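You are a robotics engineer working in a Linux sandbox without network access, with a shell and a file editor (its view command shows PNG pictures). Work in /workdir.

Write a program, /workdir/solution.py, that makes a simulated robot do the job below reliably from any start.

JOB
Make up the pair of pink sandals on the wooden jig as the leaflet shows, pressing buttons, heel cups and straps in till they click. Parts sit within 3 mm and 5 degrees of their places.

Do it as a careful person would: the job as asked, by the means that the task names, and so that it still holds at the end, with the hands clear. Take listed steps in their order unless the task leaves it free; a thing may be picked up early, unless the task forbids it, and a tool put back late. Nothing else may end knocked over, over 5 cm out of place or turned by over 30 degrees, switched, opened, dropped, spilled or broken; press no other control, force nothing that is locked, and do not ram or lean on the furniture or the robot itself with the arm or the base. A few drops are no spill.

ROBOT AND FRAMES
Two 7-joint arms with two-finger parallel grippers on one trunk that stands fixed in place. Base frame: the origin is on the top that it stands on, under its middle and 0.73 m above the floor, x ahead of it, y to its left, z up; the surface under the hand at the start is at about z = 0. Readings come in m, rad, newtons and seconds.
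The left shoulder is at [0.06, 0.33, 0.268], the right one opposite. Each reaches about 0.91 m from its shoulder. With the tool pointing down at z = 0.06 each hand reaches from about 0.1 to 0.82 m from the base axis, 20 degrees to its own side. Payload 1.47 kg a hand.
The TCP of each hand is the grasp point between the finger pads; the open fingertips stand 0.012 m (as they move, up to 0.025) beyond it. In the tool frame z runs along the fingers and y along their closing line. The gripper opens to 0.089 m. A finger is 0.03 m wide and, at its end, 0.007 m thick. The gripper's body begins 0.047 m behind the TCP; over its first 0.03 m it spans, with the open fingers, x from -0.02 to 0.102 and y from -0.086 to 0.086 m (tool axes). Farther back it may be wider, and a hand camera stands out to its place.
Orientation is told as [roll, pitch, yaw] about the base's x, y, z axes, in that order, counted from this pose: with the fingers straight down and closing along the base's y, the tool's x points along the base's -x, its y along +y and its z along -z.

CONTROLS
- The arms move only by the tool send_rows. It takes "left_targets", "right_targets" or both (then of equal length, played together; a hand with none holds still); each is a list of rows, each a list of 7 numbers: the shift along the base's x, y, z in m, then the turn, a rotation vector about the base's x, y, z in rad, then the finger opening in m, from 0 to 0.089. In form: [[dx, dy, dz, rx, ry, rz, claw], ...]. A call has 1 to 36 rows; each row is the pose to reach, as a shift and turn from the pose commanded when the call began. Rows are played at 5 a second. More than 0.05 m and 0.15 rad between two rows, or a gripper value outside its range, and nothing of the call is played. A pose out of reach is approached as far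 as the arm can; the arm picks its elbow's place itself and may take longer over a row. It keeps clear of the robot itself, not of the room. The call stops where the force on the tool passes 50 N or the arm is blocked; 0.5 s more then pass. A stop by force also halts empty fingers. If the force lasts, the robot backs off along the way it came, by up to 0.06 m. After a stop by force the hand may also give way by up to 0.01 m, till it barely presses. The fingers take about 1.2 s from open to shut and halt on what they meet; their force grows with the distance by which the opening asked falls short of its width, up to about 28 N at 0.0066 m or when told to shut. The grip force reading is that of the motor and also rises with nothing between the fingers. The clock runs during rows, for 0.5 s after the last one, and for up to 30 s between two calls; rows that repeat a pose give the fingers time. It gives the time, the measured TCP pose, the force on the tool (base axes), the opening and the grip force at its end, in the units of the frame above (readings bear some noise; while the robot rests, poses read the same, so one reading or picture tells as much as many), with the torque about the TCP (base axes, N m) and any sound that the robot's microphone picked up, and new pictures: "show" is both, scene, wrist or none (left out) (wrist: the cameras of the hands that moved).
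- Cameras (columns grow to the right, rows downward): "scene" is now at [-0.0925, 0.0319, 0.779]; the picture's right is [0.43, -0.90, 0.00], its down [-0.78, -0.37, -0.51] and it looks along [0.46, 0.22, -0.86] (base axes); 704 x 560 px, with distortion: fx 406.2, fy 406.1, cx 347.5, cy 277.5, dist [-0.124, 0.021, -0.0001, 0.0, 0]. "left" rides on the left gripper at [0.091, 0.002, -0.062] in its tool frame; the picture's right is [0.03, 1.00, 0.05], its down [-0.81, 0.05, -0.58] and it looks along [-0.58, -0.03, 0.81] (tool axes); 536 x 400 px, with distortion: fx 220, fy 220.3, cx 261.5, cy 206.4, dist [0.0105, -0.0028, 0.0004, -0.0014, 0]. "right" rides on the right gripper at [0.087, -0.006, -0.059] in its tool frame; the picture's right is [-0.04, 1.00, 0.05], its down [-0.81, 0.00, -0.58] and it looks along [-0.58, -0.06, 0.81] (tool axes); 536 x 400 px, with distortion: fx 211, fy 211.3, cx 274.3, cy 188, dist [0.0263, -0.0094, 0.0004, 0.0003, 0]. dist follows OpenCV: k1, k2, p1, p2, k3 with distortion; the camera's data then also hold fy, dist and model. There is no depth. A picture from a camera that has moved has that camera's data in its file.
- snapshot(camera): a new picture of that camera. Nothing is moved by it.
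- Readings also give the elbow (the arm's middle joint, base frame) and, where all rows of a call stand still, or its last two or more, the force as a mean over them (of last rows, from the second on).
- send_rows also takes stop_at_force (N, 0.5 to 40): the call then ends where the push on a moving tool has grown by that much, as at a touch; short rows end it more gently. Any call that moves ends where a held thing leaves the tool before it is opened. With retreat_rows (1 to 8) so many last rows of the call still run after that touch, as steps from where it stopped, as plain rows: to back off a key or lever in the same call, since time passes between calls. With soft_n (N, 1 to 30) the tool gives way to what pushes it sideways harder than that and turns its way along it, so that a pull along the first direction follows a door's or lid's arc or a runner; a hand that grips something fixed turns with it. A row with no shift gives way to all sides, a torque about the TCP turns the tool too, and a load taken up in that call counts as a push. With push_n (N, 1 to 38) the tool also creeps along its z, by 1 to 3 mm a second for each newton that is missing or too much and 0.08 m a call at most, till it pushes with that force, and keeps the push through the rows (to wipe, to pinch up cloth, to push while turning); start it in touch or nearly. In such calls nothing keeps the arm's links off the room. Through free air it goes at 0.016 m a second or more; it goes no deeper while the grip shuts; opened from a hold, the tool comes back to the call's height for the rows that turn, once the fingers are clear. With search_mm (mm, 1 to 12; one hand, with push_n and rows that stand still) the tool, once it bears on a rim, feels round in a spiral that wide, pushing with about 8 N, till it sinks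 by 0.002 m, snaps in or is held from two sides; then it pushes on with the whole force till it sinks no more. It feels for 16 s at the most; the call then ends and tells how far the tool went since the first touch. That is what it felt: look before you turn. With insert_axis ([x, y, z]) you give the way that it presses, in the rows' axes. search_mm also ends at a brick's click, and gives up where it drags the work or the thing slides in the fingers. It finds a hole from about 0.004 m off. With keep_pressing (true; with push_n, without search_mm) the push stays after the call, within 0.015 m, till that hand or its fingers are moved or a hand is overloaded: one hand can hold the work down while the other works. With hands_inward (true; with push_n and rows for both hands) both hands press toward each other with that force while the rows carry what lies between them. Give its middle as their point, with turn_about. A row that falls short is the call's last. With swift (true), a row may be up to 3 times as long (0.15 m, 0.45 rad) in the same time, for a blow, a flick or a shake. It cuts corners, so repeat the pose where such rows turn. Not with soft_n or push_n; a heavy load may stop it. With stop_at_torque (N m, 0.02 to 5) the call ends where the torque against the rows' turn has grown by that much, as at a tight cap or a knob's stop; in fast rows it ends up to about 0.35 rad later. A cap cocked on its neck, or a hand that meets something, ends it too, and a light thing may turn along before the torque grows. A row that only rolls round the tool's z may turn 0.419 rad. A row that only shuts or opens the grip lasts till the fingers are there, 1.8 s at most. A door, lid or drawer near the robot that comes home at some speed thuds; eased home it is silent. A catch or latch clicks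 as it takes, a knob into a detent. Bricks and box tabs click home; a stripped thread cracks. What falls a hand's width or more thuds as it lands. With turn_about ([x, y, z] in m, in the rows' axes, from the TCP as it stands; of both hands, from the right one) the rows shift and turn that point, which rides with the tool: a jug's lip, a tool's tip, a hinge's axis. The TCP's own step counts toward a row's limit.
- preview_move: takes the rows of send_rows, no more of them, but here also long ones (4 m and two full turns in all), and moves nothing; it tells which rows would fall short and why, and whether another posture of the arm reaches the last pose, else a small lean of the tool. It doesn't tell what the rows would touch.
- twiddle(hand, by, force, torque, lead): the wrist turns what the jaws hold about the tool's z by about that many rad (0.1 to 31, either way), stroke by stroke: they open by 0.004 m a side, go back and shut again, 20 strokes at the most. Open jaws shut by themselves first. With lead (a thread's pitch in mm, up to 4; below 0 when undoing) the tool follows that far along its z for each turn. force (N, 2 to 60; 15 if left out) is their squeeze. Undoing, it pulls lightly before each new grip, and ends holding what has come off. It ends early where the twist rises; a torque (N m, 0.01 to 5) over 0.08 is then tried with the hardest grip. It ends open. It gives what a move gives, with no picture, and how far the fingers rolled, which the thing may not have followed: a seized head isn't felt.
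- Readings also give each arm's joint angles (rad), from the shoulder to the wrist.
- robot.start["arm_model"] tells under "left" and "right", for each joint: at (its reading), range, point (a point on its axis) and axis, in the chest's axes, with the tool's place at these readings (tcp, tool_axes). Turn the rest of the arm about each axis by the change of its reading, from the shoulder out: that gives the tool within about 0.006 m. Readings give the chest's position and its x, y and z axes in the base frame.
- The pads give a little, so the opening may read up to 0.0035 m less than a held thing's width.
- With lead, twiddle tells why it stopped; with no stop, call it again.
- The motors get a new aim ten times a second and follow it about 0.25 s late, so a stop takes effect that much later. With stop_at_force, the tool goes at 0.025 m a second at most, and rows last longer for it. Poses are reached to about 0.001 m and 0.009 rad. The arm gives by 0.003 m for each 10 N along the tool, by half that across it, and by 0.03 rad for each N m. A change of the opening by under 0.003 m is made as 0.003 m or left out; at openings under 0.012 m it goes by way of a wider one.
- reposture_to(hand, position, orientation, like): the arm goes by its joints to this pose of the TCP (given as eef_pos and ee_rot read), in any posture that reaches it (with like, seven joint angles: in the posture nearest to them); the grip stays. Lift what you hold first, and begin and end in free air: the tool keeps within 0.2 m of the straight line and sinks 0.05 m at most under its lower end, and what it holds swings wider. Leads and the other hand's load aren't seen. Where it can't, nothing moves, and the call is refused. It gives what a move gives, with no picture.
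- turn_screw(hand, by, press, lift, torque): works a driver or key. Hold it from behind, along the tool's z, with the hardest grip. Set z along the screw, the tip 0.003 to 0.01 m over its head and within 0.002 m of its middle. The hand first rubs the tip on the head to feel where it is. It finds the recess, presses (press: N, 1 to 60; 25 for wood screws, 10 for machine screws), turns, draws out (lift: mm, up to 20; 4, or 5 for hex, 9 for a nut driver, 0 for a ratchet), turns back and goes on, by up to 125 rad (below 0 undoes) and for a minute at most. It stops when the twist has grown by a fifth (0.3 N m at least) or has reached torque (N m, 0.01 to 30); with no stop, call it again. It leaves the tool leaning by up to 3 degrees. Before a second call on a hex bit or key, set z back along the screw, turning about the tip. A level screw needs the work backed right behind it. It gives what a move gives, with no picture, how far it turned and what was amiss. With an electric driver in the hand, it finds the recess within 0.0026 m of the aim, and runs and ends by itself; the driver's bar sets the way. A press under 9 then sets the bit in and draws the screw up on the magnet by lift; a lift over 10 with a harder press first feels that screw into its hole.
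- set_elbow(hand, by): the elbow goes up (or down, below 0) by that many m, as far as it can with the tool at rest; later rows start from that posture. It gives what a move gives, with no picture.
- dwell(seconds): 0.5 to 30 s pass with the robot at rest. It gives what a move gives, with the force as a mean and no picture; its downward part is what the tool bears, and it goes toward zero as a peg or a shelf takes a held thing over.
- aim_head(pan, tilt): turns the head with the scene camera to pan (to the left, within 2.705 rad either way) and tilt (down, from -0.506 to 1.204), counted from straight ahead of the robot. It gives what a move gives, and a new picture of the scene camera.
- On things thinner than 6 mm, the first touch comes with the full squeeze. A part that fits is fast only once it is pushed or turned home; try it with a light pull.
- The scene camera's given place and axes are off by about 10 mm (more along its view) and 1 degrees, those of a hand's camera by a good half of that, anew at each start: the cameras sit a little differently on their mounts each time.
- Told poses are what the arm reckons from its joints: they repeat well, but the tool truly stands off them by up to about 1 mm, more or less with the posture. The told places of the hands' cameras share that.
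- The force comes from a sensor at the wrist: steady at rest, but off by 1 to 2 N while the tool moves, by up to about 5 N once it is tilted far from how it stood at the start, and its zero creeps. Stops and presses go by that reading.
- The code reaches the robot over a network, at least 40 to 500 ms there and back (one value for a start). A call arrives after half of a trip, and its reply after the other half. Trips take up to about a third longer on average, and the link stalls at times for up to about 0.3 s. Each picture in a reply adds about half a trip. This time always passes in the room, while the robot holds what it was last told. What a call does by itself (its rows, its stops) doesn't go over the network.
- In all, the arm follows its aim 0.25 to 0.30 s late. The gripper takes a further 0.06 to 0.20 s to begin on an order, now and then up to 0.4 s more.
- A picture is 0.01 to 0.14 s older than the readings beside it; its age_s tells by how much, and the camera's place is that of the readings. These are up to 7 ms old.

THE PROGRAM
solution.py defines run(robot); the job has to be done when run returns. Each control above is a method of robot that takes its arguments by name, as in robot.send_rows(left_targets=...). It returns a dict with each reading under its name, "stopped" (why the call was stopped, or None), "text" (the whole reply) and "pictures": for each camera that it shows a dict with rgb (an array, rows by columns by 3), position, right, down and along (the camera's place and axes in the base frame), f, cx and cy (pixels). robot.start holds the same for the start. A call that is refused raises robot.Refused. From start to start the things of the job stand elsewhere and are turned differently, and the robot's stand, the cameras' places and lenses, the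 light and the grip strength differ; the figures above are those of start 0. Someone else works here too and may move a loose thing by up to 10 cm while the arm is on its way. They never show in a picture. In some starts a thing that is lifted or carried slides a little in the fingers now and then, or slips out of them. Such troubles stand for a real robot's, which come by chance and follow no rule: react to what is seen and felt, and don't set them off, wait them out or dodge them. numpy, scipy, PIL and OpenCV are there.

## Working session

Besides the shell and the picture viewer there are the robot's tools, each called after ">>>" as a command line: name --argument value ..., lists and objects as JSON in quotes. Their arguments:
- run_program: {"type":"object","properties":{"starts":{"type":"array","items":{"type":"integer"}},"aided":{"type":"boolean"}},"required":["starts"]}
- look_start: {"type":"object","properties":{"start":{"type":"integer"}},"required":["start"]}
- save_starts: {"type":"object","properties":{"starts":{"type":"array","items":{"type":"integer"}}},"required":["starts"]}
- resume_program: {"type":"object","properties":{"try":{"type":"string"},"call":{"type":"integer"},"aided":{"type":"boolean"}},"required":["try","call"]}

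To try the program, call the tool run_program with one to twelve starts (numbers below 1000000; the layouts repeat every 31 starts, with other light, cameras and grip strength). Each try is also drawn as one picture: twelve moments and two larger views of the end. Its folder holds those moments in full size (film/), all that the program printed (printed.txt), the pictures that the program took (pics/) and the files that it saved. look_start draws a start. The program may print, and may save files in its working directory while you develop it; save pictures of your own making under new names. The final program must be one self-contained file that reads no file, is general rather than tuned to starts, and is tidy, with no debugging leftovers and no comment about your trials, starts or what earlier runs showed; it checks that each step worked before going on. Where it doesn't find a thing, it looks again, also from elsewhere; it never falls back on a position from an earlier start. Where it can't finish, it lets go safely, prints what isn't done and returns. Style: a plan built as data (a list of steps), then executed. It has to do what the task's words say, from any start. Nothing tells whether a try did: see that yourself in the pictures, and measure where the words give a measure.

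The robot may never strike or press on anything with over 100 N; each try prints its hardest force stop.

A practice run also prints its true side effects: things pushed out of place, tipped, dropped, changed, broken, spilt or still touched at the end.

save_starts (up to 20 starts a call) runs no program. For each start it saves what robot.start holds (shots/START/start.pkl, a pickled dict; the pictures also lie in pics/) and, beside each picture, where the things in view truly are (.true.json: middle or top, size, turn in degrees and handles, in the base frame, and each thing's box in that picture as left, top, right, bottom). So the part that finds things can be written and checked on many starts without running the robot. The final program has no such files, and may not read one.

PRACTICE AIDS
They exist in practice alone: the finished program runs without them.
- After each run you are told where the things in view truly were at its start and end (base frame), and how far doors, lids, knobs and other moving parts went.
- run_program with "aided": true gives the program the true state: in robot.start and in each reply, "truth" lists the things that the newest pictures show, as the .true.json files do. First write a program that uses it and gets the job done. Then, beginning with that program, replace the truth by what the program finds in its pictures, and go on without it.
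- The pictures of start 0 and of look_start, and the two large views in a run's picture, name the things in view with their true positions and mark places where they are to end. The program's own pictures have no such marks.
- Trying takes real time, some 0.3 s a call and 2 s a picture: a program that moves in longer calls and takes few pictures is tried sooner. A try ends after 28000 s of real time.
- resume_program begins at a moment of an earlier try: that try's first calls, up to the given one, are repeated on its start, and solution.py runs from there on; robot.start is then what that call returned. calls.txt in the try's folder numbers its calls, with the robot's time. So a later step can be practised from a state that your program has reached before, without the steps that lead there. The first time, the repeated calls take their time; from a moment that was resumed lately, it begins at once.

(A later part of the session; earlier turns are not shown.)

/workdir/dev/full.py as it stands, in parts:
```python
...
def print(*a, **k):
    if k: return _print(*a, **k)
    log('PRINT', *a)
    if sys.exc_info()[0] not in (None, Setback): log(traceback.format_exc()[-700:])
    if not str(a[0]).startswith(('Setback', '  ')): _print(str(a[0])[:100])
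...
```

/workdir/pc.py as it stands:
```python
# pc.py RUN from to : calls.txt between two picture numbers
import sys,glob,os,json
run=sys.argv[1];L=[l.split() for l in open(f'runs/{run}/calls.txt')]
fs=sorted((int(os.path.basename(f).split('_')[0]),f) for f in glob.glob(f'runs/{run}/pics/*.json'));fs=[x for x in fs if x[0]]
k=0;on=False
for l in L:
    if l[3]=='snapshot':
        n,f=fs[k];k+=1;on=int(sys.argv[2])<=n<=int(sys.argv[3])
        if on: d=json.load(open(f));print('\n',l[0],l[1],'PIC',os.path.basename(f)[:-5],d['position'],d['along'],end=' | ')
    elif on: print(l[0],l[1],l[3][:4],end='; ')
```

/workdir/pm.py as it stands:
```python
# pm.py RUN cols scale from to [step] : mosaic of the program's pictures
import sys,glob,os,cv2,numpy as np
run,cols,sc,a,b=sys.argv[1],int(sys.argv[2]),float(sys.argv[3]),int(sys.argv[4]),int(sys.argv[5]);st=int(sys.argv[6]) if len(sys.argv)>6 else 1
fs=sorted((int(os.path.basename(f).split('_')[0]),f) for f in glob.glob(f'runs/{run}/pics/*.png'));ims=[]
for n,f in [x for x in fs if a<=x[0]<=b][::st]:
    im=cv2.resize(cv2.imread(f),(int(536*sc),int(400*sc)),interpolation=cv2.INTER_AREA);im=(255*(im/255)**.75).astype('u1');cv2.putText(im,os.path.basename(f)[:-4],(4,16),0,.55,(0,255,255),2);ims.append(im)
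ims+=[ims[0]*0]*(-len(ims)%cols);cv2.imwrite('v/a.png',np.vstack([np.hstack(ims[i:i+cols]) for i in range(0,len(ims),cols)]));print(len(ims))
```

```bash
cd /workdir && cat src/60_plan.py src/70_work.py src/90_run.py
```

```text
# ---------------------------------------------------------------- choosing grips

# Where a part can be pinched, in mm: the middle between the fingers, their closing line, the width between
# them, the half length and height of the patch that they bear on, and how far aside of it they may be set.
# Only the first pinch of a kind holds it well enough to fit it; the others serve to move or turn it.
Pinch = namedtuple("Pinch", "middle closing width patch asides", defaults=[(0,)])


def sole_pinches(kind, side):
    """Across the waist, the ball or the heel, by the faces at either rim, and by a dowel."""
    half = THICKNESS[kind] / 2
    pinches = [Pinch((x, y * side, half), rot(Z * side * yaw * DEG) @ Y, width, (14, half))
               for x, y, yaw, width in ((-23, 2.6, 2.7, 54.8), (36, 0, 0, 70.4), (-45, 1.5, 3, 54.3))]
    pinches += [Pinch((-58, 0.9 * side, half), Y, 54.2, (6, half), (-13, -9, 9, 13))]
    pinches += [Pinch((-6, y * side, half), Z, 2 * half, (9, 14)) for y in (21.5, -15)]
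    x, y = DOWELS[1]
    return pinches + [Pinch((x, y * side, 23), closing, 6.1, (4, 11)) for closing in (X, Y) if kind == "outsole"]


PINCHES = {key: sole_pinches(*key) for key in itertools.product(SOLES, SIDES)}
ASIDES = 0, -6, 6, -12, 12
PINCHES["button", 0] = [Pinch((0, 0, 4), Y, 23, (4, 4), ASIDES)]
PINCHES["heel cup", 0] = [
    Pinch((10, 0, 11), Y, 45.2, (12, 10), ASIDES),
    *(Pinch((13, CUP_RADIUS * side, 12), Y, 4, (11, 10)) for side in SIDES),
    *(Pinch((3.7, 3.5 * side, 10), rot(Z * side * 43.6 * DEG) @ X, 56, (5, 9)) for side in SIDES)]
PINCHES["buckle strap", 0] = [
    Pinch((0, 0, 6), Y, 45.5, (9.5, 5.5), ASIDES),
    *(Pinch((0, 17 * side, 20), X, 19, (4, 12)) for side in SIDES),
    *(Pinch((0, 20.7 * side, 3), Y, 4.4, (9.5, 7), (-6, 6)) for side in SIDES),
    *(Pinch((0, -6 * side, 18.5), rot(X * side * -31 * DEG) @ Z, 60.7, (5, 6)) for side in SIDES)]
PINCHES["flower strap", 0] = [
    Pinch((0, 0, 5), Y, 61.2, (9.5, 4.5), ASIDES),
    *(Pinch((0, 26 * side, 12), X, 19, (4, 8)) for side in SIDES),
    *(Pinch((0, 28.5 * side, 1), Y, 4.4, (9.5, 5), (-9, 9)) for side in SIDES),
    Pinch((0, 0, 26.4), Z, 14.3, (15, 9.5))]
CLEARANCE, HOVER = 1.4 * MM, 0.06
TIPS = 0.8 * X, -0.8 * X, 0.95 * Y, -0.95 * Y  # leans from which a sole that is let go falls flat

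Transfer = namedtuple("Transfer", "arm pose grip width target final cost")
Stroke = namedtuple("Stroke", "arm first last cost")


def twins(part, pose, fineness=1):
    """The poses in which a part looks as it does in this one."""
    count = {"button": 24 * fineness, **dict.fromkeys(STRAPS, 2)}.get(part.kind, 1)
    first = bearing(pose[2]) if part.kind == "button" else 0
    return [pose @ frame(axes=rot(Z * (first + k * 2 * np.pi / count))) for k in range(count)]


@functools.cache
class Grips:
    """Every way to hold a kind of part: the tool's pose in the part's frame, and what speaks against it."""

    def __init__(self, kind, side, scale):
        rows = [(*row, number == 0) for number, pinch in enumerate(PINCHES[kind, side])
                for row in self.variants(SHAPES[kind, side], scale, pinch, 3.5 if number == 0 else 2)]
        self.poses, self.widths, self.costs, self.firm = map(np.array, zip(*rows))
        self.costs += (0.5 + 0.7 * (kind not in SOLES)) * ~self.firm + 0.4 * (self.widths < 0.01) * (kind in SOLES)
        hands = {width: hand_points(width) for width in set(self.widths)}
        self.fingers, self.bodies = (np.array([apply(pose, hands[width][k]) for pose, width, *_ in rows])
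                                     for k in (0, 1))

    @staticmethod
    def variants(shape, scale, pinch, fineness):
        """The pose, width and cost of the pinch at each angle and depth at which the fingers miss the rest."""
        width, middle = pinch.width * scale, np.array(pinch.middle) * scale
        patch = np.array([(x * pinch.patch[0], 0, z * pinch.patch[1])
                          for x in np.linspace(-1, 1, 9) for z in np.linspace(-1, 1, 9)]) * scale
        coming = X if pinch.closing[2] > 0.5 else Z
        for angle, flip in itertools.product(np.arange(-180, 180, 15) * DEG, (0, np.pi)):
            turn = rot(Y * angle) @ rot(Z * flip)
            axes = np.c_[np.cross(coming, pinch.closing), pinch.closing, -coming] @ turn
            x, _, z = (patch @ turn).T
            across, out, along = ((shape.skin / MM * scale - middle) @ axes).T
            depths = np.arange(z.max() - 2, z.min() + 2, -max(1.2, z.max() / fineness))
            for depth, aside in itertools.product(depths, pinch.asides):
                share = np.mean(((15.5 - abs(x - aside)).clip(0, 1)) * (depth + 0.5 - z).clip(0, 1))
                sweep = width / 2 + PLAY / MM + np.interp(depth - along, (0, 18, 30, 41), (9, 11, 18, 29))
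                front = np.where(abs(out) > width / 2 + 1.2, depth + 1, depth - 55)  # of the fingers, or of the palm
                if share > 0.2 and not ((abs(across - aside) < 16.5) & (along < front) & (abs(out) < sweep)).any():
                    pose = frame((middle + axes @ (aside, 0, depth)) * MM, axes) @ frame(-Z * fingertip(width * MM))
                    yield pose, width * MM, 1 + 1.5 * (1 - share) ** 2 + 0.01 * abs(aside)


class Planner:
    """Finds the safest chain of transfers that brings a part from where it lies to its seat."""

    def __init__(self, bench, arms, part, mishaps):
        self.bench, self.arms, self.part, self.mishaps = bench, arms, part, mishaps
        self.relief, self.grips = Relief(bench, part), Grips(part.kind, part.side, part.scale)

    def hardship(self, tools, bodies):
        """For each arm, what speaks against each of these tool poses; bodies are the points of the hand in them."""
        cost = 0.4 * np.arccos(-tools[:, 2, 2].clip(-1, 1)) ** 2
        cost += np.interp(self.relief.sunk(bodies, NEAR), (-0.02, -0.006), (0, 0.3), right=np.inf)
        cost += np.interp(self.relief.sunk(bodies, WIDE), (-0.01, 0.02), (0, 0.5))
        return np.array([np.interp(arm.intrusion(bodies + Z * HOVER / 2), (-0.07, -0.011), (0, 0.8), right=np.inf)
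                         + cost + arm.strain(tools) + self.distrust(arm, tools) for arm in self.arms])

    def distrust(self, arm, tools):
        """A cost for those tool poses that are close to ones in which the arm has failed."""
        failed = np.reshape([tool for hand, tool in self.mishaps if hand is arm], (-1, 1, 4, 4))
        near = norm((tools - failed)[..., :3, 3], axis=2) < 0.04
        alike = near & ((tools * failed)[..., :3, :3].sum((2, 3)) > 2.85)
        return 0.25 * near.sum(0) + 0.6 * alike.sum(0) ** 2

    def costs(self, pose, bare=False):
        """The cost of each arm and grip with the part at this pose, and how much too low the fingers would be."""
        tools = pose @ self.grips.poses
        costs, low = np.full((len(self.arms), len(tools)), np.inf, np.float32), np.zeros(len(tools), np.float32)
        chosen = np.flatnonzero(tools[:, 2, 2] < -np.cos(68 * DEG))
        if bare:
            deep = self.bench.table - pose[2, 3] - (self.grips.fingers[chosen] @ pose[2, :3]).min(1)
            close = deep
        else:
            fingers = apply(pose, self.grips.fingers[chosen])
            deep, close = self.relief.sunk(fingers, SNUG), self.relief.sunk(fingers, NEAR)
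        low[chosen] = (deep + CLEARANCE).clip(0)
        bodies = apply(pose, self.grips.bodies[chosen]) + Z * low[chosen, None, None]
        costs[:, chosen] = self.hardship(tools[chosen], bodies)
        costs[:, chosen] += np.interp(close - low[chosen], (-CLEARANCE, 0.005), (0, 0.4))
        return costs, low

    def taking(self, pose):
        costs, low = self.costs(pose)
        return costs + np.interp(low, (0, 0.1 * MM, 2 * MM), (0, 0.5, 3), right=np.inf)

    def fitting(self, pose):
        lean = np.arccos(-self.grips.poses[:, 2, 2].clip(-1, 1))
        return self.taking(pose) + np.where(self.grips.firm & (lean < 20 * DEG), 5 * lean, np.inf)

    def stages(self):
        """Poses in which the part could rest on the bare top."""
        poses, shape = [], self.part.shape
        spots = self.relief.free_spots(min(shape.radius + 0.005, 0.05), self.arms, 9)
        for spot, up, yaw in itertools.product(spots, RESTS[self.part.kind], np.arange(0, 360, 30) * DEG):
            turn = rot(Z * yaw) @ levelling(up)
            foot = np.r_[turn[:2] @ shape.middle, (shape.solid @ turn[2]).min()] * self.part.scale
            skin = apply(pose := frame(spot - foot, turn), shape.skin * self.part.scale)
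            if self.relief.sunk(skin, NEAR) < MM and self.arms[0].intrusion(skin) < -0.04:
                poses.append(pose)
        return poses

    def awkwardness(self, arm, tool):
        """What the arm's real posture adds to the cost of a tool pose."""
        joints = arm.posture(tool)
        if joints is None or arm.posture(raised(tool, HOVER)) is None:
            return np.inf
        pivots = arm.chain(joints)[1]
        forearm = np.vstack(np.linspace(pivots[5], pivots[3], 7)[:, None] + 0.05 * np.array([X, Y, Z, -X, -Y, -Z]))
        return (np.interp(self.relief.sunk(forearm, WIDE), (-0.06, -0.015), (0, 0.6), right=np.inf)
                + np.interp(norm(forearm[:, :2], axis=1).min(), (0.04, 0.08), (0.6, 0), np.inf)
                + abs(joints[2]) + 0.1 * abs(joints[4]))

    def cheapest(self, poses, taking, putting, starts, seats):
        """The first transfer of the cheapest chain from one of the first poses to one of the last; or None."""
        weighed = np.zeros(taking.shape, bool)
        for _ in range(150):
            values = np.r_[np.full(len(poses) - seats, np.inf), np.zeros(seats)].astype(np.float32)
            for _ in range(4):
                onward = putting + values[:, None, None]
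                totals = taking + (onward.min(0) + self.grips.costs).astype(np.float32)
                values[starts:-seats] = totals[starts:-seats].min((1, 2), initial=np.inf)
            state = totals[:starts].min((1, 2)).argmin()
            cost, ends = totals[state].min(), []
            if np.isinf(cost):
                break
            while state < len(poses) - seats and len(ends) < 8:
                arm, grip = np.unravel_index(totals[state].argmin(), totals.shape[1:])
                ends += [(state, arm, grip), (onward[:, arm, grip].argmin(), arm, grip)]
                state = ends[-1][0]
            added = 0
            for state, arm, grip in [end for end in ends if not weighed[end]]:
                extra = self.awkwardness(self.arms[arm], poses[state] @ self.grips.poses[grip])
                alike = state, arm, (self.grips.poses * self.grips.poses[grip])[:, :3, :3].sum((1, 2)) > 2.99
                taking[alike], putting[alike], weighed[alike] = taking[alike] + extra, putting[alike] + extra, True
                added += extra
            if added < 0.25:
                (state, arm, grip), (target, *_) = ends[:2]
                return Transfer(self.arms[arm], poses[state], self.grips.poses[grip], self.grips.widths[grip],
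                                poses[target], len(ends) == 2, cost + added)
        return None

    def transfer(self, seat):
        """The next transfer on the way to the seat's pose; or None."""
        starts, seats = twins(self.part, self.part.pose), twins(self.part, seat)
        first, last = [self.taking(pose) for pose in starts], [self.fitting(pose) for pose in seats]
        costs = np.array(first + last, np.float32)
        direct = self.cheapest(starts + seats, costs, costs.copy(), len(starts), len(seats))
        if direct and direct.cost < 2.6:
            return direct
        stages = self.stages()
        staged = [self.costs(pose, bare=self.part.kind not in SOLES) for pose in stages]
        first, last = list(costs[:len(starts)]), list(costs[len(starts):])
        taking = first + [cost + np.where(low > 0, np.inf, 0) for cost, low in staged] + last
        putting = first + [cost + np.interp(low, (0, 0.014), (0, 3), right=np.inf) for cost, low in staged] + last
        return self.cheapest(starts + stages + seats, np.array(taking, np.float32), np.array(putting, np.float32),
                             len(starts), len(seats)) or direct or self.righting(stages)

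    def righting(self, stages):
        """A transfer that leans an overturned sole on its edge, from where it falls onto a stage; or None."""
        leaning, solid = [], self.part.shape.solid * self.part.scale
        for turn in map(rot, TIPS):
            edge = solid[(solid @ turn[2]).argmin()]
            leaning += [stage @ frame(edge - turn @ edge, turn) for stage in stages if stage[2, 2] > 0]
        if self.part.kind not in SOLES or not leaning:
            return None
        poses = [self.part.pose] + stages + leaning
        costs = np.array([self.taking(pose) for pose in poses], np.float32)
        transfer = self.cheapest(poses, costs, costs.copy(), 1, len(leaning))
        return transfer and transfer._replace(final=False)

    def strokes(self, way, length):
        """The strokes of the closed fingers that push the part so far this way, from behind or from its hollow."""
        part, whole, (fingers, body), across = self.part, Relief(self.bench), hand_points(-PLAY), np.cross(Z, way)
        angles = np.array(list(itertools.product(range(0, 360, 20), (5, 20, 35, 50), range(0, 360, 30)))) * DEG
        turns = np.array([rot(Z * heading) @ rot(Y * lean) @ rot(Z * roll) @ DOWN for heading, lean, roll in angles])
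        tools = np.array([frame(-np.r_[turn[:2, 2] * 0.02, (fingers @ turn[2]).min()], turn) for turn in turns])
        fingers, body = (points @ turns.swapaxes(1, 2) + tools[:, None, :3, 3] for points in (fingers, body))
        rear = ((part.middle - part.skin) @ way)[abs((part.middle - part.skin) @ across) < 0.025].max()
        backs, low = (0, rear / 3, rear * 2 / 3, rear + 0.015, rear + 0.03), part.skin[:, 2].min() + 2 * CLEARANCE
        for back, aside, height in itertools.product(backs, (0, -0.005, 0.005), (low, part.middle[2])):
            start = np.r_[part.middle[:2], height] - back * way + aside * across
            spots = np.linspace(start, start + (back + length) * way, 3)
            clear = np.flatnonzero(whole.sunk(fingers + start, SNUG) < 0)
            for spot in spots[1:]:
                clear = clear[self.relief.sunk(fingers[clear] + spot, SNUG) < 0]
            costs = np.max([self.hardship(frame(spot) @ tools[clear], body[clear] + spot) for spot in spots], 0)
            costs += np.interp(whole.sunk(fingers[clear] + start, NEAR), (-CLEARANCE, 0.005), (0, 1.5))
            costs += 3 * turns[clear, 2, 2] + 40 * (abs(aside) + height - low)
            for arm, number in np.argwhere(np.isfinite(costs)):
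                first, last = (frame(spot) @ tools[clear[number]] for spot in spots[::2])
                yield Stroke(self.arms[arm], first, last, costs[arm, number])

    def stroke(self):
        """The best stroke that slides the part to where it is easier to take, however it turns; or None."""
< truncated lines 238-614 >
...e that holds the part over the seat; twist is the part's pose against the seat's own."""
        return raised(self.pose_of(seat) @ frame(np.r_[aside, 0] * MM) @ twist @ self.hold.grip, height)

    def sight(self, seat, twist):
        """Measures the seat past the held part; a sole hides it, so it is looked at from both sides."""
        hold, arm, base, views = self.hold, self.hold.arm, self.base(seat), []
        asides = [self.over(seat, twist, 0.06, (0, 80 * side * seat.sandal)) for side in SIDES]
        for tool in asides if seat.kind in SOLES else [self.over(seat, twist, 0.033)]:
            if arm.posture(tool) is not None:
                self.go(arm, tool)
                views.append(arm.look())
                hold.measure(views[-1])
        bare = base.seat and not any(part.seat and self.base(part.seat) is base for part in self.bench.parts)
        if not self.bench.confirm(views, base, FAINT, 0.4) and bare:
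            raise self.astray(base, "isn't to be seen on its seat")

    def offer(self, seat, twist, aside):
        """Lowers the held part toward the seat, a little aside of it; tells whether it went in."""
        hold, arm, part = self.hold, self.hold.arm, self.hold.part
        lead, sole = LEADS[part.kind] * MM * part.scale, part.kind in SOLES
        start = self.over(seat, twist, lead + 0.004)
        self.carry(at_height(start, max(arm.pose[2, 3], start[2, 3])), start)
        hold.measure(view := arm.look())
        if not sole:
            self.bench.confirm([view], self.base(seat), LIKELY, 0.2)
        lowest = max(-MM if sole else 1.5 * MM, hold.overhang(Relief(self.bench, part), self.pose_of(seat) @ twist))
        if lowest > lead - 3.5 * MM:
            raise Setback(f"the {part.kind} has slid too deep between the fingers")
        arm.settle(nudged(self.over(seat, twist, lead + 0.0025, aside), arm.yielding(-Z)))
        feet, height = np.array([(x * MM * sole, 0, 0) for x, _ in DOWELS]), lead
        for _ in range(3):
            way = self.over(seat, twist, lowest)[2, 3] - arm.pose[2, 3]
            through = arm.move(arm.shifted(Z * way), pace=0.002, stop_at_force=4 if hold.soft else 7)
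            if sole:
                hold.measure(arm.look())
            before, height = height, apply(inv(self.pose_of(seat)) @ arm.pose @ inv(hold.grip), feet)[:, 2].max()
            note("push", part.kind, lowest * 1000, height * 1000, gap(arm.pose, self.over(seat, twist, 0))[:3] * 1000, arm.force)
            if through or not lowest + 2.2 * MM < height < before - MM:
                break
        return height < max(lowest + 2.2 * MM, lead - 6 * MM) or not hold.kept

    def insert(self, seat, twist):
        """Sets the held part on the seat, and checks it there."""
        arm, part, clicks = self.hold.arm, self.hold.part, self.hold.arm.clicks
        self.sight(seat, twist)
        for number in range(len(FEELERS)):
            self.offers[seat] += number > 0
            aside = FEELERS[self.offers[seat] % len(FEELERS) if number else 0]
            if self.offer(seat, twist, aside) or arm.clicks > clicks:
                break
            note("! miss", part.kind, aside)
        else:
            raise Setback(f"the {part.kind} didn't go onto its seat")
        self.release()
        part.home = arm.clicks > clicks
        if part.kind in SOLES:
            part.pose = nudged(part.pose, gap(self.pose_of(seat), part.pose) * (0, 0, 0, 1, 1, 0))
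        self.verify(arm, part, FAINT, 3)
        note("seated", self.misfit(part, seat) * 1000, gap(part.pose, self.pose_of(seat) @ twist) * 1000)
        if self.misfit(part, seat) > (3 if part.kind in SOLES else 4.5) * MM:
            raise self.astray(part, "doesn't sit on its seat")
        part.seat = seat

    def touching(self, part, spot, opening, closing=Y):
        """An arm and a pose of its tool, as upright as it can reach, with the fingertips at a spot of the part."""
        yaws = bearing(closing) + np.array([-0.5, 0.5]) * np.pi
        tools = [pose @ frame(spot, rot(Z * yaw) @ rot(Y * lean * DEG) @ DOWN) @ frame(-Z * fingertip(opening))
                 for pose in twins(part, self.pose_of(part.seat)) for yaw in yaws for lean in range(-12, 13, 4)]
        options = list(itertools.product(self.arms, tools))
        efforts = [norm(gap(tool, arm.pose)) + arm.strain(tool) + 2000 * tool[2, 2] for arm, tool in options]
        for arm, tool in (options[number] for number in np.argsort(efforts)):
            if all(arm.posture(raised(tool, height)) is not None for height in (0.015, -0.005)):
                return arm, tool
        raise Setback(f"no hand gets onto the {part.kind}")

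    def press(self, seat):
        """Presses the part on the seat with the fingertips, harder and harder, till it clicks."""
        part = self.bench.on(seat)
        opening, spot = (np.multiply(size, MM * part.scale) for size in PRESSES[seat.kind])
        arm, touch = self.touching(part, spot, opening)
        self.go(arm, raised(touch, 0.015), opening)
        arm.move(rest=2)
        arm.settle(raised(touch, 0.005))
        zero, clicks = arm.force[2], arm.clicks
        arm.dab(arm.shifted(Z * (touch[2, 3] + MM - arm.pose[2, 3]), 34))
        note("dab", arm.clicks - clicks)
        for force in (32, 38, 43):
            if arm.clicks == clicks:
                way = min(touch[2, 3] + MM - arm.pose[2, 3], 0) * (arm.force[2] - zero < 5)
                arm.move(arm.shifted(Z * way, max(force + zero - arm.force[2], 0)), pace=0.007)
                note("press", gap(arm.pose, touch)[:3] * 1000, arm.force - Z * zero)
        self.silences[seat] += arm.clicks == clicks and arm.pose[2, 3] < touch[2, 3] + MM
        part.home = arm.clicks > clicks or self.silences[seat] > SILENCES
        if not arm.move(raised(touch, 0.002), raised(touch, 0.02)):
            arm.move(raised(touch, 0.02))
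        if not part.home:
            raise self.astray(part, "didn't click")
        part.pose = min(twins(part, self.pose_of(seat)), key=lambda pose: norm(pose - part.pose))

    def offset(self, seat):
        """The seat's place, in mm, in the frame of its sandal's outsole."""
        if seat.kind == "outsole":
            return np.zeros(3)
        return self.offset(self.base(seat).seat) + np.multiply(seat.place, (1, seat.sandal, 1))

    def arrange(self, parts, pose):
        """Notes that the fitted parts of a sandal lie on an outsole with this pose."""
        for part in parts:
            part.pose = pose @ frame(self.offset(part.seat) * MM * self.bench.scale)

    def locate(self, parts):
        """The outsole as new pictures show it, with the fitted parts of its sandal taken as one thing."""
        def best(guesses, spans):
            fits = (Fit(views, shape, guess, self.bench.scale, (.007, .007, .004, .1, .05, .08, 0), spans, screens)
                    for guess in guesses)
            return max((Part("outsole", parts[0].side, fit) for fit in fits), key=lambda part: part.score)

        shape, nest = joined([(part.shape, self.offset(part.seat)) for part in parts]), self.pose_of(parts[0].seat)
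        screens = [part.triangles for part in self.bench.parts if part not in parts and self.bench.on_jig(part)]
        views = self.look_at(parts[0].middle, 0.22, 3)
        seen = best([nest], SPANS)
        note("! steady", len(parts), seen.score, gap(seen.pose, nest) * 1000)
        if seen.score < LIKELY or self.misfit(seen, parts[0].seat) > ASKEW:
            note("", dump=(views, shape, screens, nest, self.bench.scale, []))
            shifts = itertools.product((-0.014, 0, 0.014), (-0.014, 0, 0.014), np.arange(-30, 31, 10) * DEG)
            seen = best([seen.pose] + [nest @ frame((x, y, 0.009), rot(Z * yaw)) for x, y, yaw in shifts],
                        (14, 10, *SPANS))
            note("! moved", seen.score, gap(seen.pose, nest) * 1000)
            if seen.score < (LIKELY + SURE) / 2:
                raise Setback("a sandal can't be made out on the jig")
        return seen

    def shift(self, parts, goal):
        """Takes a sandal by its waist, lifts it over the pins and sets it down in this pose."""
        outsole, size = parts[0], MM * self.bench.scale
        pinch = PINCHES["outsole", outsole.side][0]
        top = max(apply(inv(outsole.pose), part.skin)[:, 2].max() for part in parts)
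        spot, width = np.r_[np.multiply(pinch.middle[:2], size), max(top - 0.062, 3 * MM)], pinch.width * size
        arm, tool = self.touching(outsole, spot, width, pinch.closing)
        tool = outsole.pose @ inv(self.pose_of(outsole.seat)) @ tool
        self.go(arm, withdrawn(tool, 0.085), width + 3 * PLAY)
        arm.move(tool, pace=0.005, stop_at_force=6)
        note("down", gap(arm.pose, tool) * 1000, arm.force)
        if norm(gap(arm.pose, tool)[:3]) < 8 * MM:
            tool = goal @ inv(outsole.pose) @ arm.pose
            over = raised(tool, (PIN_HEIGHT + 9) * size)
            arm.move(claw=width - 8 * MM)
            for _ in range(3):
                if arm.move(at_height(arm.pose, over[2, 3]), over, pace=0.004, stop_at_force=10):
                    break
            note("over", arm.opening * 1000, gap(arm.pose, over) * 1000, arm.force)
            arm.move(at_height(arm.pose, tool[2, 3]), pace=0.002, stop_at_force=7)
            note("set", gap(arm.pose, tool) * 1000, arm.force)
            arm.move(claw=width + 3 * PLAY)
            self.arrange(parts, goal)
        arm.move(withdrawn(arm.pose, 0.085), pace=0.012)

    def fitted(self, sandal):
        """The parts that are on the seats of a sandal, with its outsole first."""
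        parts = [part for part in self.bench.parts if part.seat and part.seat.sandal == sandal]
        return sorted(parts, key=lambda part: part.kind != "outsole")

    def straighten(self, sandal):
        """Checks that a sandal still lies between the jig's pins, and sets it back there if it doesn't."""
        if not (parts := self.fitted(sandal)):
            return
        for shifts in range(3):
            seen = self.locate(parts)
            askew = self.misfit(seen, parts[0].seat) > ASKEW
            note("! located", self.misfit(seen, parts[0].seat) * 1000, part=seen, pose=seen.pose)
            if askew or shifts:
                self.arrange(parts, seen.pose)
            if not askew:
                return
            self.strays |= {part for part in self.bench.parts if not part.seat and self.bench.on_jig(part)}
            self.shift(parts, self.pose_of(parts[0].seat))
            self.seek_strays()
        raise Setback("a sandal doesn't stay between the pins")

    def heed_pops(self, sandal):
        """If something was heard to spring loose, has the sandal's parts pressed once more, with or without a click."""
        heard, self.pops = self.pops, sum(arm.pops for arm in self.arms)
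        for part in self.fitted(sandal):
            if self.pops > heard and part.home and part.kind in PRESSES:
                spot = apply(part.pose, np.multiply([PRESSES[part.kind][1]], MM * part.scale))
                if Relief(self.bench, part).sunk(spot, WIDE) < 0:
                    part.home, self.silences[part.seat] = False, SILENCES
                else:
                    print(f"A {part.kind} may have sprung loose where the fingers can't get at it.")

    def inspect(self, seat):
        """Makes sure that a finished sandal is in its place."""
        self.straighten(seat.sandal)
        self.bench.on(seat).home = True

    def put_back(self):
        """Lifts a part that is still held clear of its seat and returns it, to be looked at afresh."""
        if self.hold and self.hold.kept:
            self.strays.add(self.hold.part)
            self.mishaps.append((self.busy, self.hold.origin @ self.hold.grip))
            self.busy.move(raised(self.busy.pose, 0.035), pace=0.01)
            self.set_down(self.hold.origin)

    def let_go(self):
        """Frees the working hand, with anything that it still holds lowered till it touches."""
        arm = self.busy
        if self.hold:
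            if self.hold.kept:
                arm.move(at_height(arm.pose, self.bench.table + 0.03), pace=0.004, stop_at_force=3)
            self.strays.add(self.hold.part)
            self.release()
        elif arm and arm.pose[2, 3] < 0.07:
            arm.move(raised(arm.pose, 0.05), pace=0.015)

    def seek_strays(self):
        while self.strays:
            self.seek(self.strays.pop())


# ---------------------------------------------------------------- the plan

Step = namedtuple("Step", "action seat")

# The leaflet, picture by picture: the part, the layers that it goes on, and its places on the left sandal.
LEAFLET = [("outsole", ["jig"], [(0, SANDAL_OFFSET)]),
           ("midsole", ["outsole"], [(0, 0)]),
           ("footbed", ["outsole", "midsole"], [(0, 0)]),
           ("button", ["footbed"], DOWELS),
           ("heel cup", ["footbed"], DOWELS[:1]),
           ("buckle strap", ["footbed"], [STRAPS["buckle strap"]["at"]]),
           ("flower strap", ["footbed"], [STRAPS["flower strap"]["at"]])]
PLAN = [Step(action, Seat(kind, sandal, layers[0], (*place, sum(THICKNESS[layer] for layer in layers))))
        for kind, layers, places in LEAFLET for sandal in SIDES for place in places
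        for action in (["place"] if kind in SOLES else ["place", "press"])]
PLAN += [Step("inspect", step.seat) for step in PLAN if step.seat.kind == "outsole"]
ATTEMPTS = 15  # for each step
SURVEY_EVERY = 6  # attempts at one step


def describe(step):
    sandal = {LEFT: "left", RIGHT: "right"}[step.seat.sandal]
    return f"{step.action} the {step.seat.kind} of the {sandal} sandal"


def open_steps(bench):
    """The steps of the plan that are still to do."""
    parts = {part.seat: part for part in bench.parts} if bench else {}
    return [step for step in PLAN
            if step.seat not in parts or (step.action != "place" and not parts[step.seat].home)]


def run(robot):
    maker, attempts = Maker(robot), Counter()

    def attempt(action, *arguments):
        try:
            action(*arguments)
        except (Setback, robot.Refused, ValueError, IndexError, cv2.error) as setback:
            print(f"Setback: {setback}")
            return False
        return True

    while (steps := open_steps(maker.bench)) and attempts[steps[0]] < ATTEMPTS:
        attempts[steps[0]] += 1
        note("=====", describe(steps[0]))
        if maker.bench is None or attempts[steps[0]] % SURVEY_EVERY == 0:
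            attempt(maker.survey)
            continue
        action, seat = steps[0]
        if not attempt(getattr(maker, action), seat):
            for remedy in (maker.put_back, maker.let_go, maker.seek_strays):
                attempt(remedy)
            attempt(maker.straighten, seat.sandal)
        maker.heed_pops(seat.sandal)
    for arm in maker.arms:
        attempt(maker.park, arm)
    print("Not done: " + "; ".join(map(describe, steps)) if steps else "Both sandals are made up.")
```

```bash
cd /workdir && head -5 runs/087_start242/calls.txt; wc -l runs/087_start242/calls.txt; ls runs/087_start242/pics | wc -l; python pc.py 087_start242 780 940
```

```text
1 0.1 s preview_move
2 2.3 s send_rows
3 3.6 s set_elbow
4 3.7 s preview_move
5 6.9 s send_rows
985 runs/087_start242/calls.txt
358

 734 944.6 PIC 782_right [0.4637, -0.0725, 0.1569] [-0.4906, 0.1351, -0.8609] | 735 946.0 send; 
 736 946.0 PIC 784_right [0.4637, -0.0718, 0.1342] [-0.4933, 0.1264, -0.8607] | 737 947.2 send; 738 948.8 send; 739 949.6 send; 740 950.6 send; 741 952.4 send; 
 742 952.5 PIC 790_right [0.4643, -0.0722, 0.1746] [-0.4924, 0.1265, -0.8612] | 743 954.2 send; 744 954.3 prev; 745 955.5 send; 746 956.7 send; 747 957.5 send; 748 958.3 send; 749 959.1 send; 750 959.9 send; 751 961.5 send; 752 962.5 send; 753 968.3 prev; 754 972.7 send; 755 972.9 prev; 756 976.5 send; 757 979.3 send; 
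 758 979.4 PIC 807_left [0.6735, 0.346, 0.1359] [-0.4888, 0.0436, -0.8713] | 759 980.6 send; 760 980.7 prev; 761 982.1 send; 762 983.5 send; 763 985.3 send; 764 986.1 send; 765 987.3 send; 766 988.3 send; 
 767 988.3 PIC 816_left [0.6747, 0.3453, 0.1101] [-0.4928, 0.0488, -0.8687] | 768 988.6 prev; 769 991.7 send; 
 770 991.7 PIC 819_left [0.4485, 0.2447, 0.1091] [-0.4545, -0.2222, -0.8626] | 771 992.9 send; 772 994.8 send; 773 995.6 send; 774 996.9 send; 775 998.7 send; 
 776 998.7 PIC 825_left [0.4503, 0.2441, 0.1246] [-0.4612, -0.2184, -0.86] | 777 1004.5 prev; 778 1009.7 send; 779 1010.9 send; 
 780 1011.0 PIC 830_left [0.389, 0.1983, 0.1845] [-0.4038, -0.2772, -0.8719] | 781 1012.6 send; 782 1012.7 prev; 783 1014.1 send; 784 1015.5 send; 785 1017.3 send; 786 1018.1 send; 787 1019.1 send; 788 1020.1 send; 
 789 1020.1 PIC 839_left [0.3884, 0.1973, 0.1592] [-0.4003, -0.2795, -0.8727] | 790 1020.5 prev; 791 1027.0 send; 
 792 1027.1 PIC 842_left [0.4335, 0.3047, 0.0579] [-0.4687, -0.7387, -0.4844] | 793 1028.2 send; 794 1030.2 send; 795 1031.0 send; 796 1032.0 send; 797 1033.8 send; 
 798 1033.9 PIC 848_left [0.4324, 0.305, 0.0736] [-0.4687, -0.7378, -0.4858] | 799 1034.2 prev; 800 1035.6 send; 801 1036.8 send; 
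 802 1036.9 PIC 852_left [0.4158, 0.2751, 0.1401] [-0.2869, -0.4226, -0.8597] | 803 1038.1 send; 804 1038.2 prev; 805 1039.6 send; 806 1041.2 send; 807 1043.0 send; 808 1043.8 send; 809 1045.0 send; 810 1046.0 send; 
 811 1046.0 PIC 861_left [0.4158, 0.2761, 0.1154] [-0.2905, -0.4242, -0.8578] | 812 1047.5 set_; 813 1047.6 prev; 814 1050.8 send; 
 815 1050.8 PIC 865_left [0.5191, 0.0329, 0.1479] [-0.4995, 0.1039, -0.86] | 816 1052.2 send; 
 817 1052.4 PIC 867_left [0.5169, 0.0342, 0.13] [-0.4774, 0.1016, -0.8728] | 818 1053.4 send; 819 1054.2 send; 820 1055.0 send; 821 1056.4 send; 822 1057.4 send; 
 823 1057.4 PIC 873_left [0.5164, 0.0341, 0.1309] [-0.4815, 0.0981, -0.871] | 824 1058.4 send; 825 1059.2 send; 826 1060.4 send; 827 1061.5 send; 
 828 1061.5 PIC 878_left [0.515, 0.0351, 0.1306] [-0.4728, 0.1008, -0.8754] | 829 1062.5 send; 830 1063.3 send; 831 1064.1 send; 832 1065.0 send; 833 1066.9 send; 834 1068.2 send; 835 1069.2 send; 
 836 1069.3 PIC 887_left [0.5167, 0.0345, 0.1299] [-0.4779, 0.1047, -0.8721] | 837 1070.3 send; 838 1071.1 send; 839 1071.9 send; 840 1072.7 send; 841 1074.2 send; 842 1075.1 send; 843 1076.7 send; 844 1078.5 send; 
 845 1078.5 PIC 896_left [0.5135, 0.0363, 0.1796] [-0.4605, 0.0951, -0.8826] | 846 1078.8 prev; 847 1079.8 send; 848 1081.0 send; 
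 849 1081.0 PIC 900_left [0.5514, 0.0411, 0.1789] [-0.5797, 0.036, -0.8141] | 850 1081.2 prev; 851 1083.4 send; 852 1084.2 send; 
 853 1084.3 PIC 904_left [0.4945, 0.1429, 0.1784] [-0.3257, -0.4824, -0.8132] | 854 1084.5 prev; 855 1086.4 send; 856 1087.2 send; 
 857 1087.3 PIC 908_left [0.4171, 0.0085, 0.2104] [0.0478, 0.1622, -0.9856] | 858 1097.0 prev; 859 1098.5 send; 860 1099.3 send; 
 861 1099.3 PIC 912_left [0.4209, 0.0906, 0.2226] [-0.167, -0.2089, -0.9636] | 862 1099.5 prev; 863 1102.5 send; 864 1103.3 send; 
 865 1103.4 PIC 916_left [0.4948, -0.0118, 0.193] [-0.4845, 0.3197, -0.8142] | 866 1103.5 prev; 867 1105.8 send; 868 1106.6 send; 
 869 1106.6 PIC 920_left [0.3921, -0.0692, 0.1934] [0.0405, 0.5785, -0.8147] | 870 1108.5 send; 871 1108.6 prev; 872 1111.4 send; 873 1112.7 send; 874 1113.5 send; 875 1114.9 send; 876 1116.3 send; 877 1117.2 send; 878 1118.0 send; 879 1118.9 send; 880 1119.7 send; 881 1120.9 send; 882 1121.0 prev; 883 1122.4 send; 884 1123.6 send; 885 1124.4 send; 886 1126.3 send; 887 1128.4 send; 888 1129.2 send; 889 1130.6 send; 890 1131.6 send; 891 1132.4 send; 892 1132.5 prev; 893 1133.7 send; 894 1134.9 send; 895 1135.8 send; 896 1137.4 send; 897 1138.4 send; 898 1144.3 prev; 899 1147.9 send; 900 1148.0 prev; 901 1151.5 send; 902 1154.3 send; 
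```

```bash
cd /workdir && python pm.py 087_start242 4 0.8 848 920
```

```text
16
```

View /workdir/v/a.png

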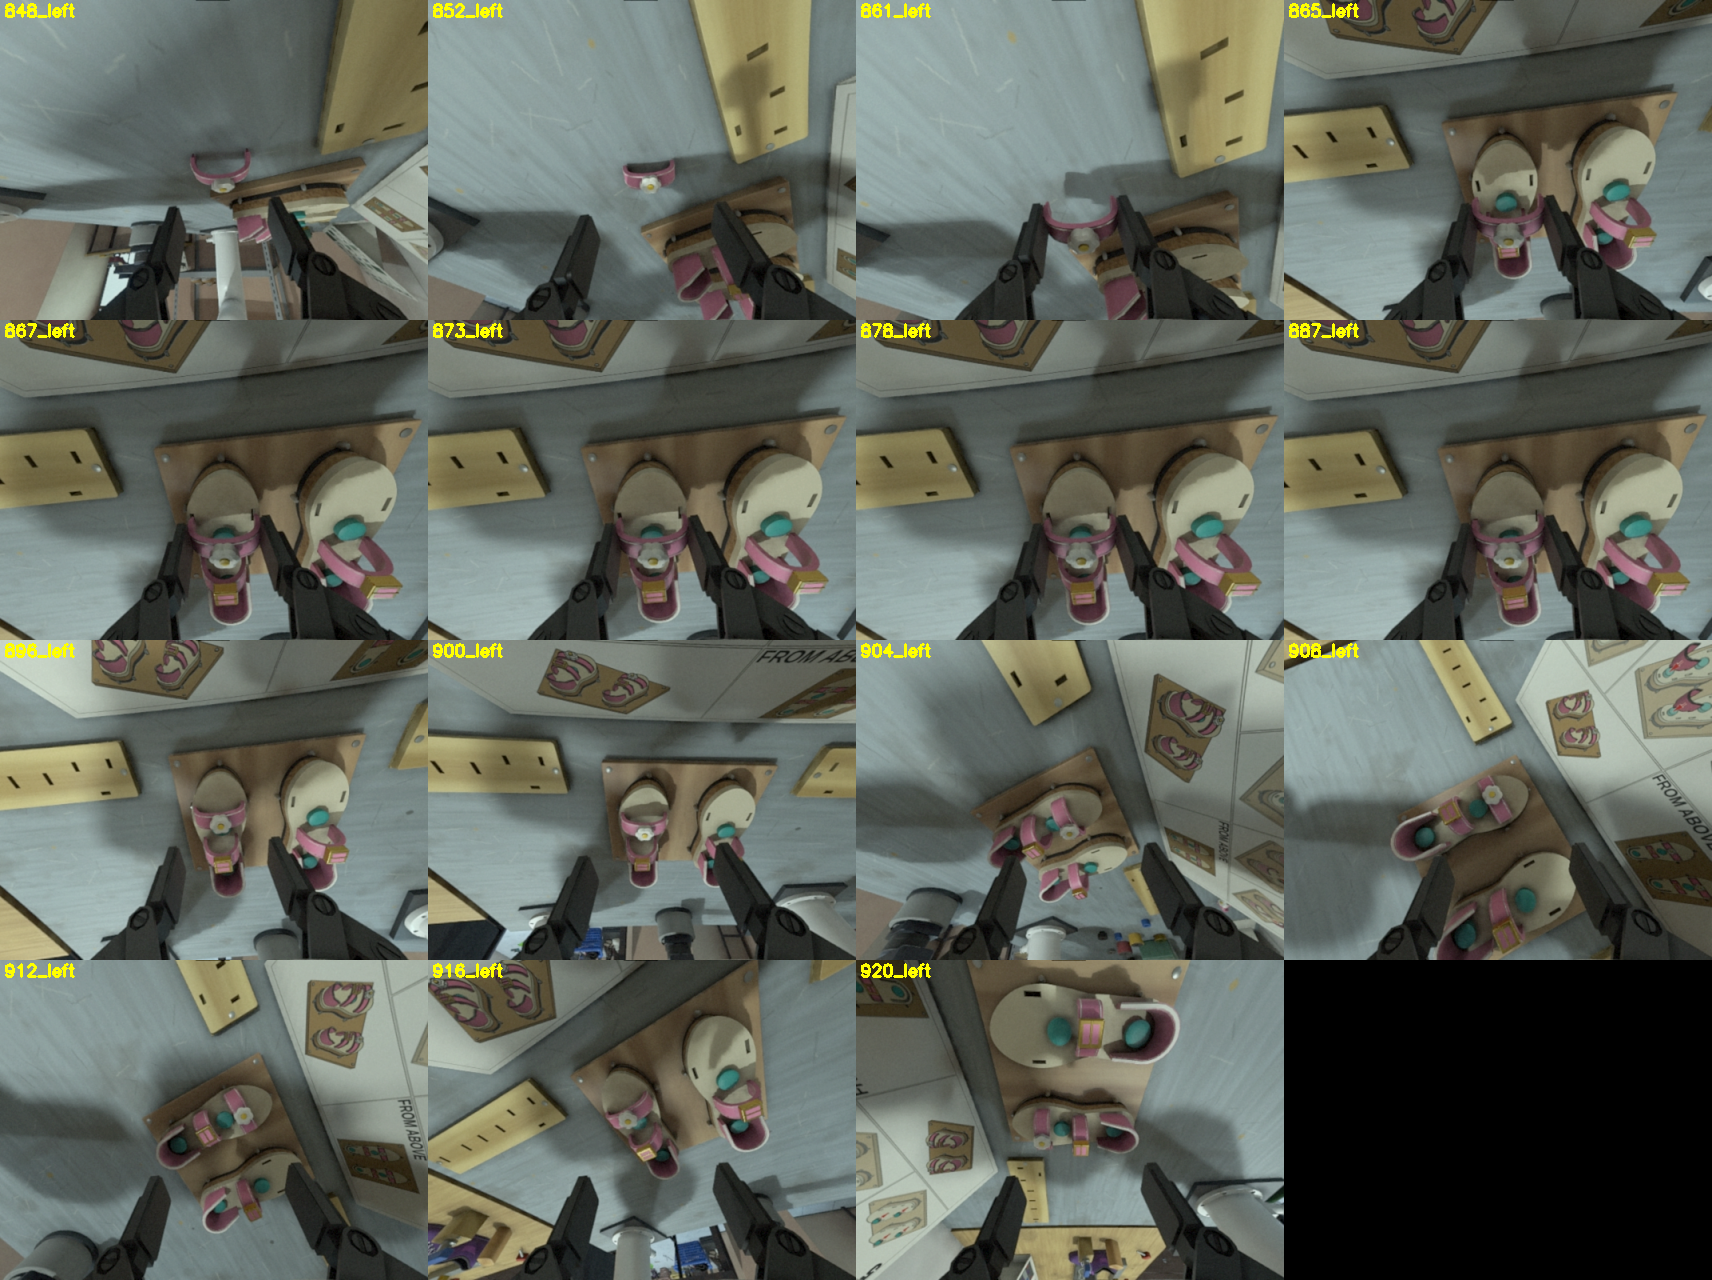

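```bash
cd /workdir && grep -n -i "pop\|click" src/20_arm.py; cat dev/replay.py | head -40; cat dev/peek.py | head -20; sed -n 836,846p runs/087_start242/calls.txt; grep -n "def release" -A22 src/70_work.py
cat > solution.py <<'E'
def run(robot):
    print(robot.start["text"])
E
```

```text
39:        self.clicks = self.pops = self.losses = self.free_readings = 0
51:        self.clicks += any(sound in str(reply.get("heard")) for sound in ("snap", "click"))
52:        self.pops += "pop" in str(reply.get("heard"))
import pickle,sys,glob,time
from rp import load
for f in sorted(glob.glob('src/*.py')): exec(open(f).read())
np.set_printoptions(suppress=True,precision=2,linewidth=200)
def replay(run,ncal):
    R=load(run)
    class Rb: start=R[0][2]
    arms={n:Arm(Rb,n) for n in('left','right')};V={}
    for n,(name,kw,r) in enumerate(R):
        if 't' in r:
            for a in arms.values(): a.read(r)
        if name=='snapshot' and kw['camera'] in arms: V[n]=View(arms[kw['camera']],r['pictures'][kw['camera']]);V[n].truth=r.get('truth');V[n].n=n
    cloud=calibrate(list(arms.values()),list(V.values())[:ncal])
    for v in V.values(): v.update()
    return R,arms,V,cloud
def overlay(V,shape,pose,scale,size=400,screens=()):
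    out=[]
    for v in V:
        u=v.project(apply(pose,shape.points*scale)).clip([0,0],[536,400]);c=(u.min(0)+u.max(0))/2;r=np.ptp(u,axis=0).max()/2+6;k=size/2/r
        M=np.array([[k,0,size/2-k*c[0]],[0,k,size/2-k*c[1]]]);im=cv2.warpAffine(v.raw[...,::-1].copy(),M,(size,size),flags=cv2.INTER_CUBIC)
        for q in contours([v],shape,pose,scale,2,screens):
            for p,sg in zip(q.pixels,q.signed): cv2.circle(im,tuple(np.round((M@np.r_[p,1])*8).astype(int)),8,(0,255,0) if sg else (255,255,0),-1,cv2.LINE_AA,3)
        out.append(im)
    return out
def sheet(ims,f='v/a.png',cols=4):
    ims=ims+[ims[0]*0]*(-len(ims)%cols);cv2.imwrite(f,np.vstack([np.hstack(ims[i:i+cols]) for i in range(0,len(ims),cols)]))
def run(robot):
    s = robot.start
    h = "right"
    print(h, s[h + "_eef_pos"], s[h + "_ee_rot"], s[h + "_ft_force"], s[h + "_width"], s[h + "_joint angles"], s[h + "_elbow"])
    print(s["stopped"], s["text"][:300])
    robot.aim_head(pan=0.0, tilt=0.7)
836 1069.3 s snapshot
837 1070.3 s send_rows
838 1071.1 s send_rows
839 1071.9 s send_rows
840 1072.7 s send_rows
841 1074.2 s send_rows
842 1075.1 s send_rows
843 1076.7 s send_rows
844 1078.5 s send_rows
845 1078.5 s snapshot
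846 1078.8 s preview_move
344:    def release(self):
345-        """Opens the fingers, lifts them off and notes where the part was left."""
346-        hold, arm, self.hold = self.hold, self.hold.arm, None
347-        hold.part.pose = arm.pose @ inv(hold.grip)
348-        arm.move(arm.pose)
349-        arm.move(claw=hold.width + 2 * PLAY)
350-        arm.move(clear := withdrawn(arm.pose, 0.023), raised(clear, 0.027), pace=0.012, rest=1)
351-
352-    def set_down(self, pose):
353-        """Puts the held part down on the bare top in this pose."""
354-        hold, arm = self.hold, self.hold.arm
355-        self.go(arm, raised(pose @ hold.grip, 0.035))
356-        hold.measure(arm.look())
357-        tool, lowest = pose @ hold.grip, max(hold.overhang(Relief(self.bench, hold.part), pose), -2 * MM)
358-        self.carry(raised(tool, lowest + 0.009))
359-        arm.move(raised(tool, lowest), pace=0.0015, stop_at_force=3)
360-        note("set", lowest * 1000, gap(arm.pose, tool) * 1000, arm.force)
361-        self.release()
362-        hold.part.pose = pose
363-        self.verify(arm, hold.part, LIKELY)
364-
365-    def over(self, seat, twist, height, aside=(0, 0)):
366-        """The tool's pose that holds the part over the seat; twist is the part's pose against the seat's own."""
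```

>>> resume_program --try "087_start242" --call 841

```text
start 242: the program ran to its end; ended at 1074 s after 0 calls; force stops 0; side effects: sa toe l is still touched; picture: runs/088_start242/film.png
truly, at the start (base frame, m): left black outsole middle [0.336, 0.181, 0.008], turned 26.0 degrees; left cork midsole middle [0.357, 0.296, -0.003], turned -8.0 degrees; left cream footbed middle [0.2, -0.383, -0.005], turned 165.0 degrees; right black outsole middle [0.303, -0.196, 0.008], turned -15.0 degrees; right cork midsole middle [0.234, -0.282, -0.003], turned -15.0 degrees; right cream footbed middle [0.295, 0.407, -0.005], turned 173.0 degrees; teal cushion button middle [0.223, 0.03, -0.005], turned -40.0 degrees; teal cushion button middle [0.183, -0.063, -0.005], turned 30.0 degrees; pink heel cup middle [0.101, 0.173, 0.01], turned 8.0 degrees; pink buckle strap middle [0.612, 0.221, 0.0], turned 156.0 degrees; pink flower strap middle [0.588, 0.341, 0.0], turned 180.0 degrees; teal cushion button middle [0.167, 0.083, -0.005], turned -38.0 degrees; teal cushion button middle [0.258, -0.034, -0.005], turned -95.0 degrees; pink heel cup middle [0.581, -0.308, 0.01], turned -42.0 degrees; pink buckle strap middle [0.43, -0.292, 0.02], turned -8.0 degrees; pink flower strap middle [0.567, -0.462, 0.0], turned -47.0 degrees
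truly, at the end (base frame, m): left black outsole middle [0.391, 0.047, 0.022], turned -7.0 degrees; left cork midsole middle [0.391, 0.048, 0.019], turned -7.0 degrees; left cream footbed middle [0.391, 0.047, 0.03], turned -6.0 degrees; right black outsole middle [0.377, -0.062, 0.021], turned -8.0 degrees; right cork midsole middle [0.377, -0.062, 0.019], turned -8.0 degrees; right cream footbed middle [0.377, -0.061, 0.029], turned -7.0 degrees; teal cushion button middle [0.324, -0.055, 0.038], turned 112.0 degrees; pink heel cup middle [0.337, 0.054, 0.046], turned -7.0 degrees; pink buckle strap middle [0.384, 0.05, 0.051], turned -6.0 degrees; pink flower strap middle [0.427, 0.043, 0.052], turned -8.0 degrees; teal cushion button middle [0.338, 0.054, 0.038], turned 5.0 degrees; teal cushion button middle [0.394, -0.064, 0.038], turned 161.0 degrees; pink heel cup middle [0.324, -0.055, 0.045], turned -7.0 degrees; pink buckle strap middle [0.37, -0.063, 0.05], turned -7.0 degrees; pink flower strap middle [0.567, -0.462, 0.0], turned -47.0 degrees; sandal leaflet middle [0.616, -0.041, 0.115], turned -98.0 degrees
t: 1074.2
left_eef_pos: [0.4266, 0.0431, 0.0681]
left_ee_rot: [0.005, 0.051, 3.009]
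left_ft_force: [1.0, -0.3, 0.6]
left_wrist_torque: [0.06, 0.0, -0.04]
left_width: 0.0555
left_gripper_force: 15.9
left_joint angles: [-0.291, 0.387, 0.963, 2.271, -0.557, 0.672, 0.941]
left_elbow: [0.2051, 0.3279, 0.5279]
right_eef_pos: [0.3166, -0.5842, 0.3203]
right_ee_rot: [-0.002, -0.003, 1.518]
right_ft_force: [-0.2, -0.3, 0.6]
right_wrist_torque: [0.04, -0.04, 0.0]
right_width: 0.0064
right_gripper_force: 0.0
right_joint angles: [-0.485, -0.414, -0.241, 2.168, -0.094, 1.379, 0.934]
right_elbow: [-0.009, -0.3079, 0.557]
left joints allow a turn about the tool's z of: [4.363, -2.269]
chest position: [-0.0, -0.0, 0.268]
chest axes: [[1.0, 0.0, 0.0], [0.0, 1.0, 0.0], [0.0, 0.0, 1.0]]
head pan, tilt: [-0.082, 1.002]
stopped in row 5 (left hand): the force on the tool changed by as much as was asked; the commanded pose now lies on the row's line, as far along as the tool got
```

```bash
cd /workdir; cat > solution.py <<'E'
def run(robot):
    s = robot.start
    print({k: s.get(k) for k in ("t", "left_eef_pos", "left_ft_force", "left_width", "heard", "stopped")})
E
grep -n -i "pop" notes* NOTES* 2>/dev/null | head; grep -l -i "pop" runs/*/printed.txt | head
```

```text
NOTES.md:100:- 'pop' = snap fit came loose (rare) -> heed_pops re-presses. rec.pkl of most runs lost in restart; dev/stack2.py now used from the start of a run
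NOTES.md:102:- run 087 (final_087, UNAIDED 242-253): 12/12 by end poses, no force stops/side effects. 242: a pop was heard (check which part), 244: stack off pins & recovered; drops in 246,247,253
```

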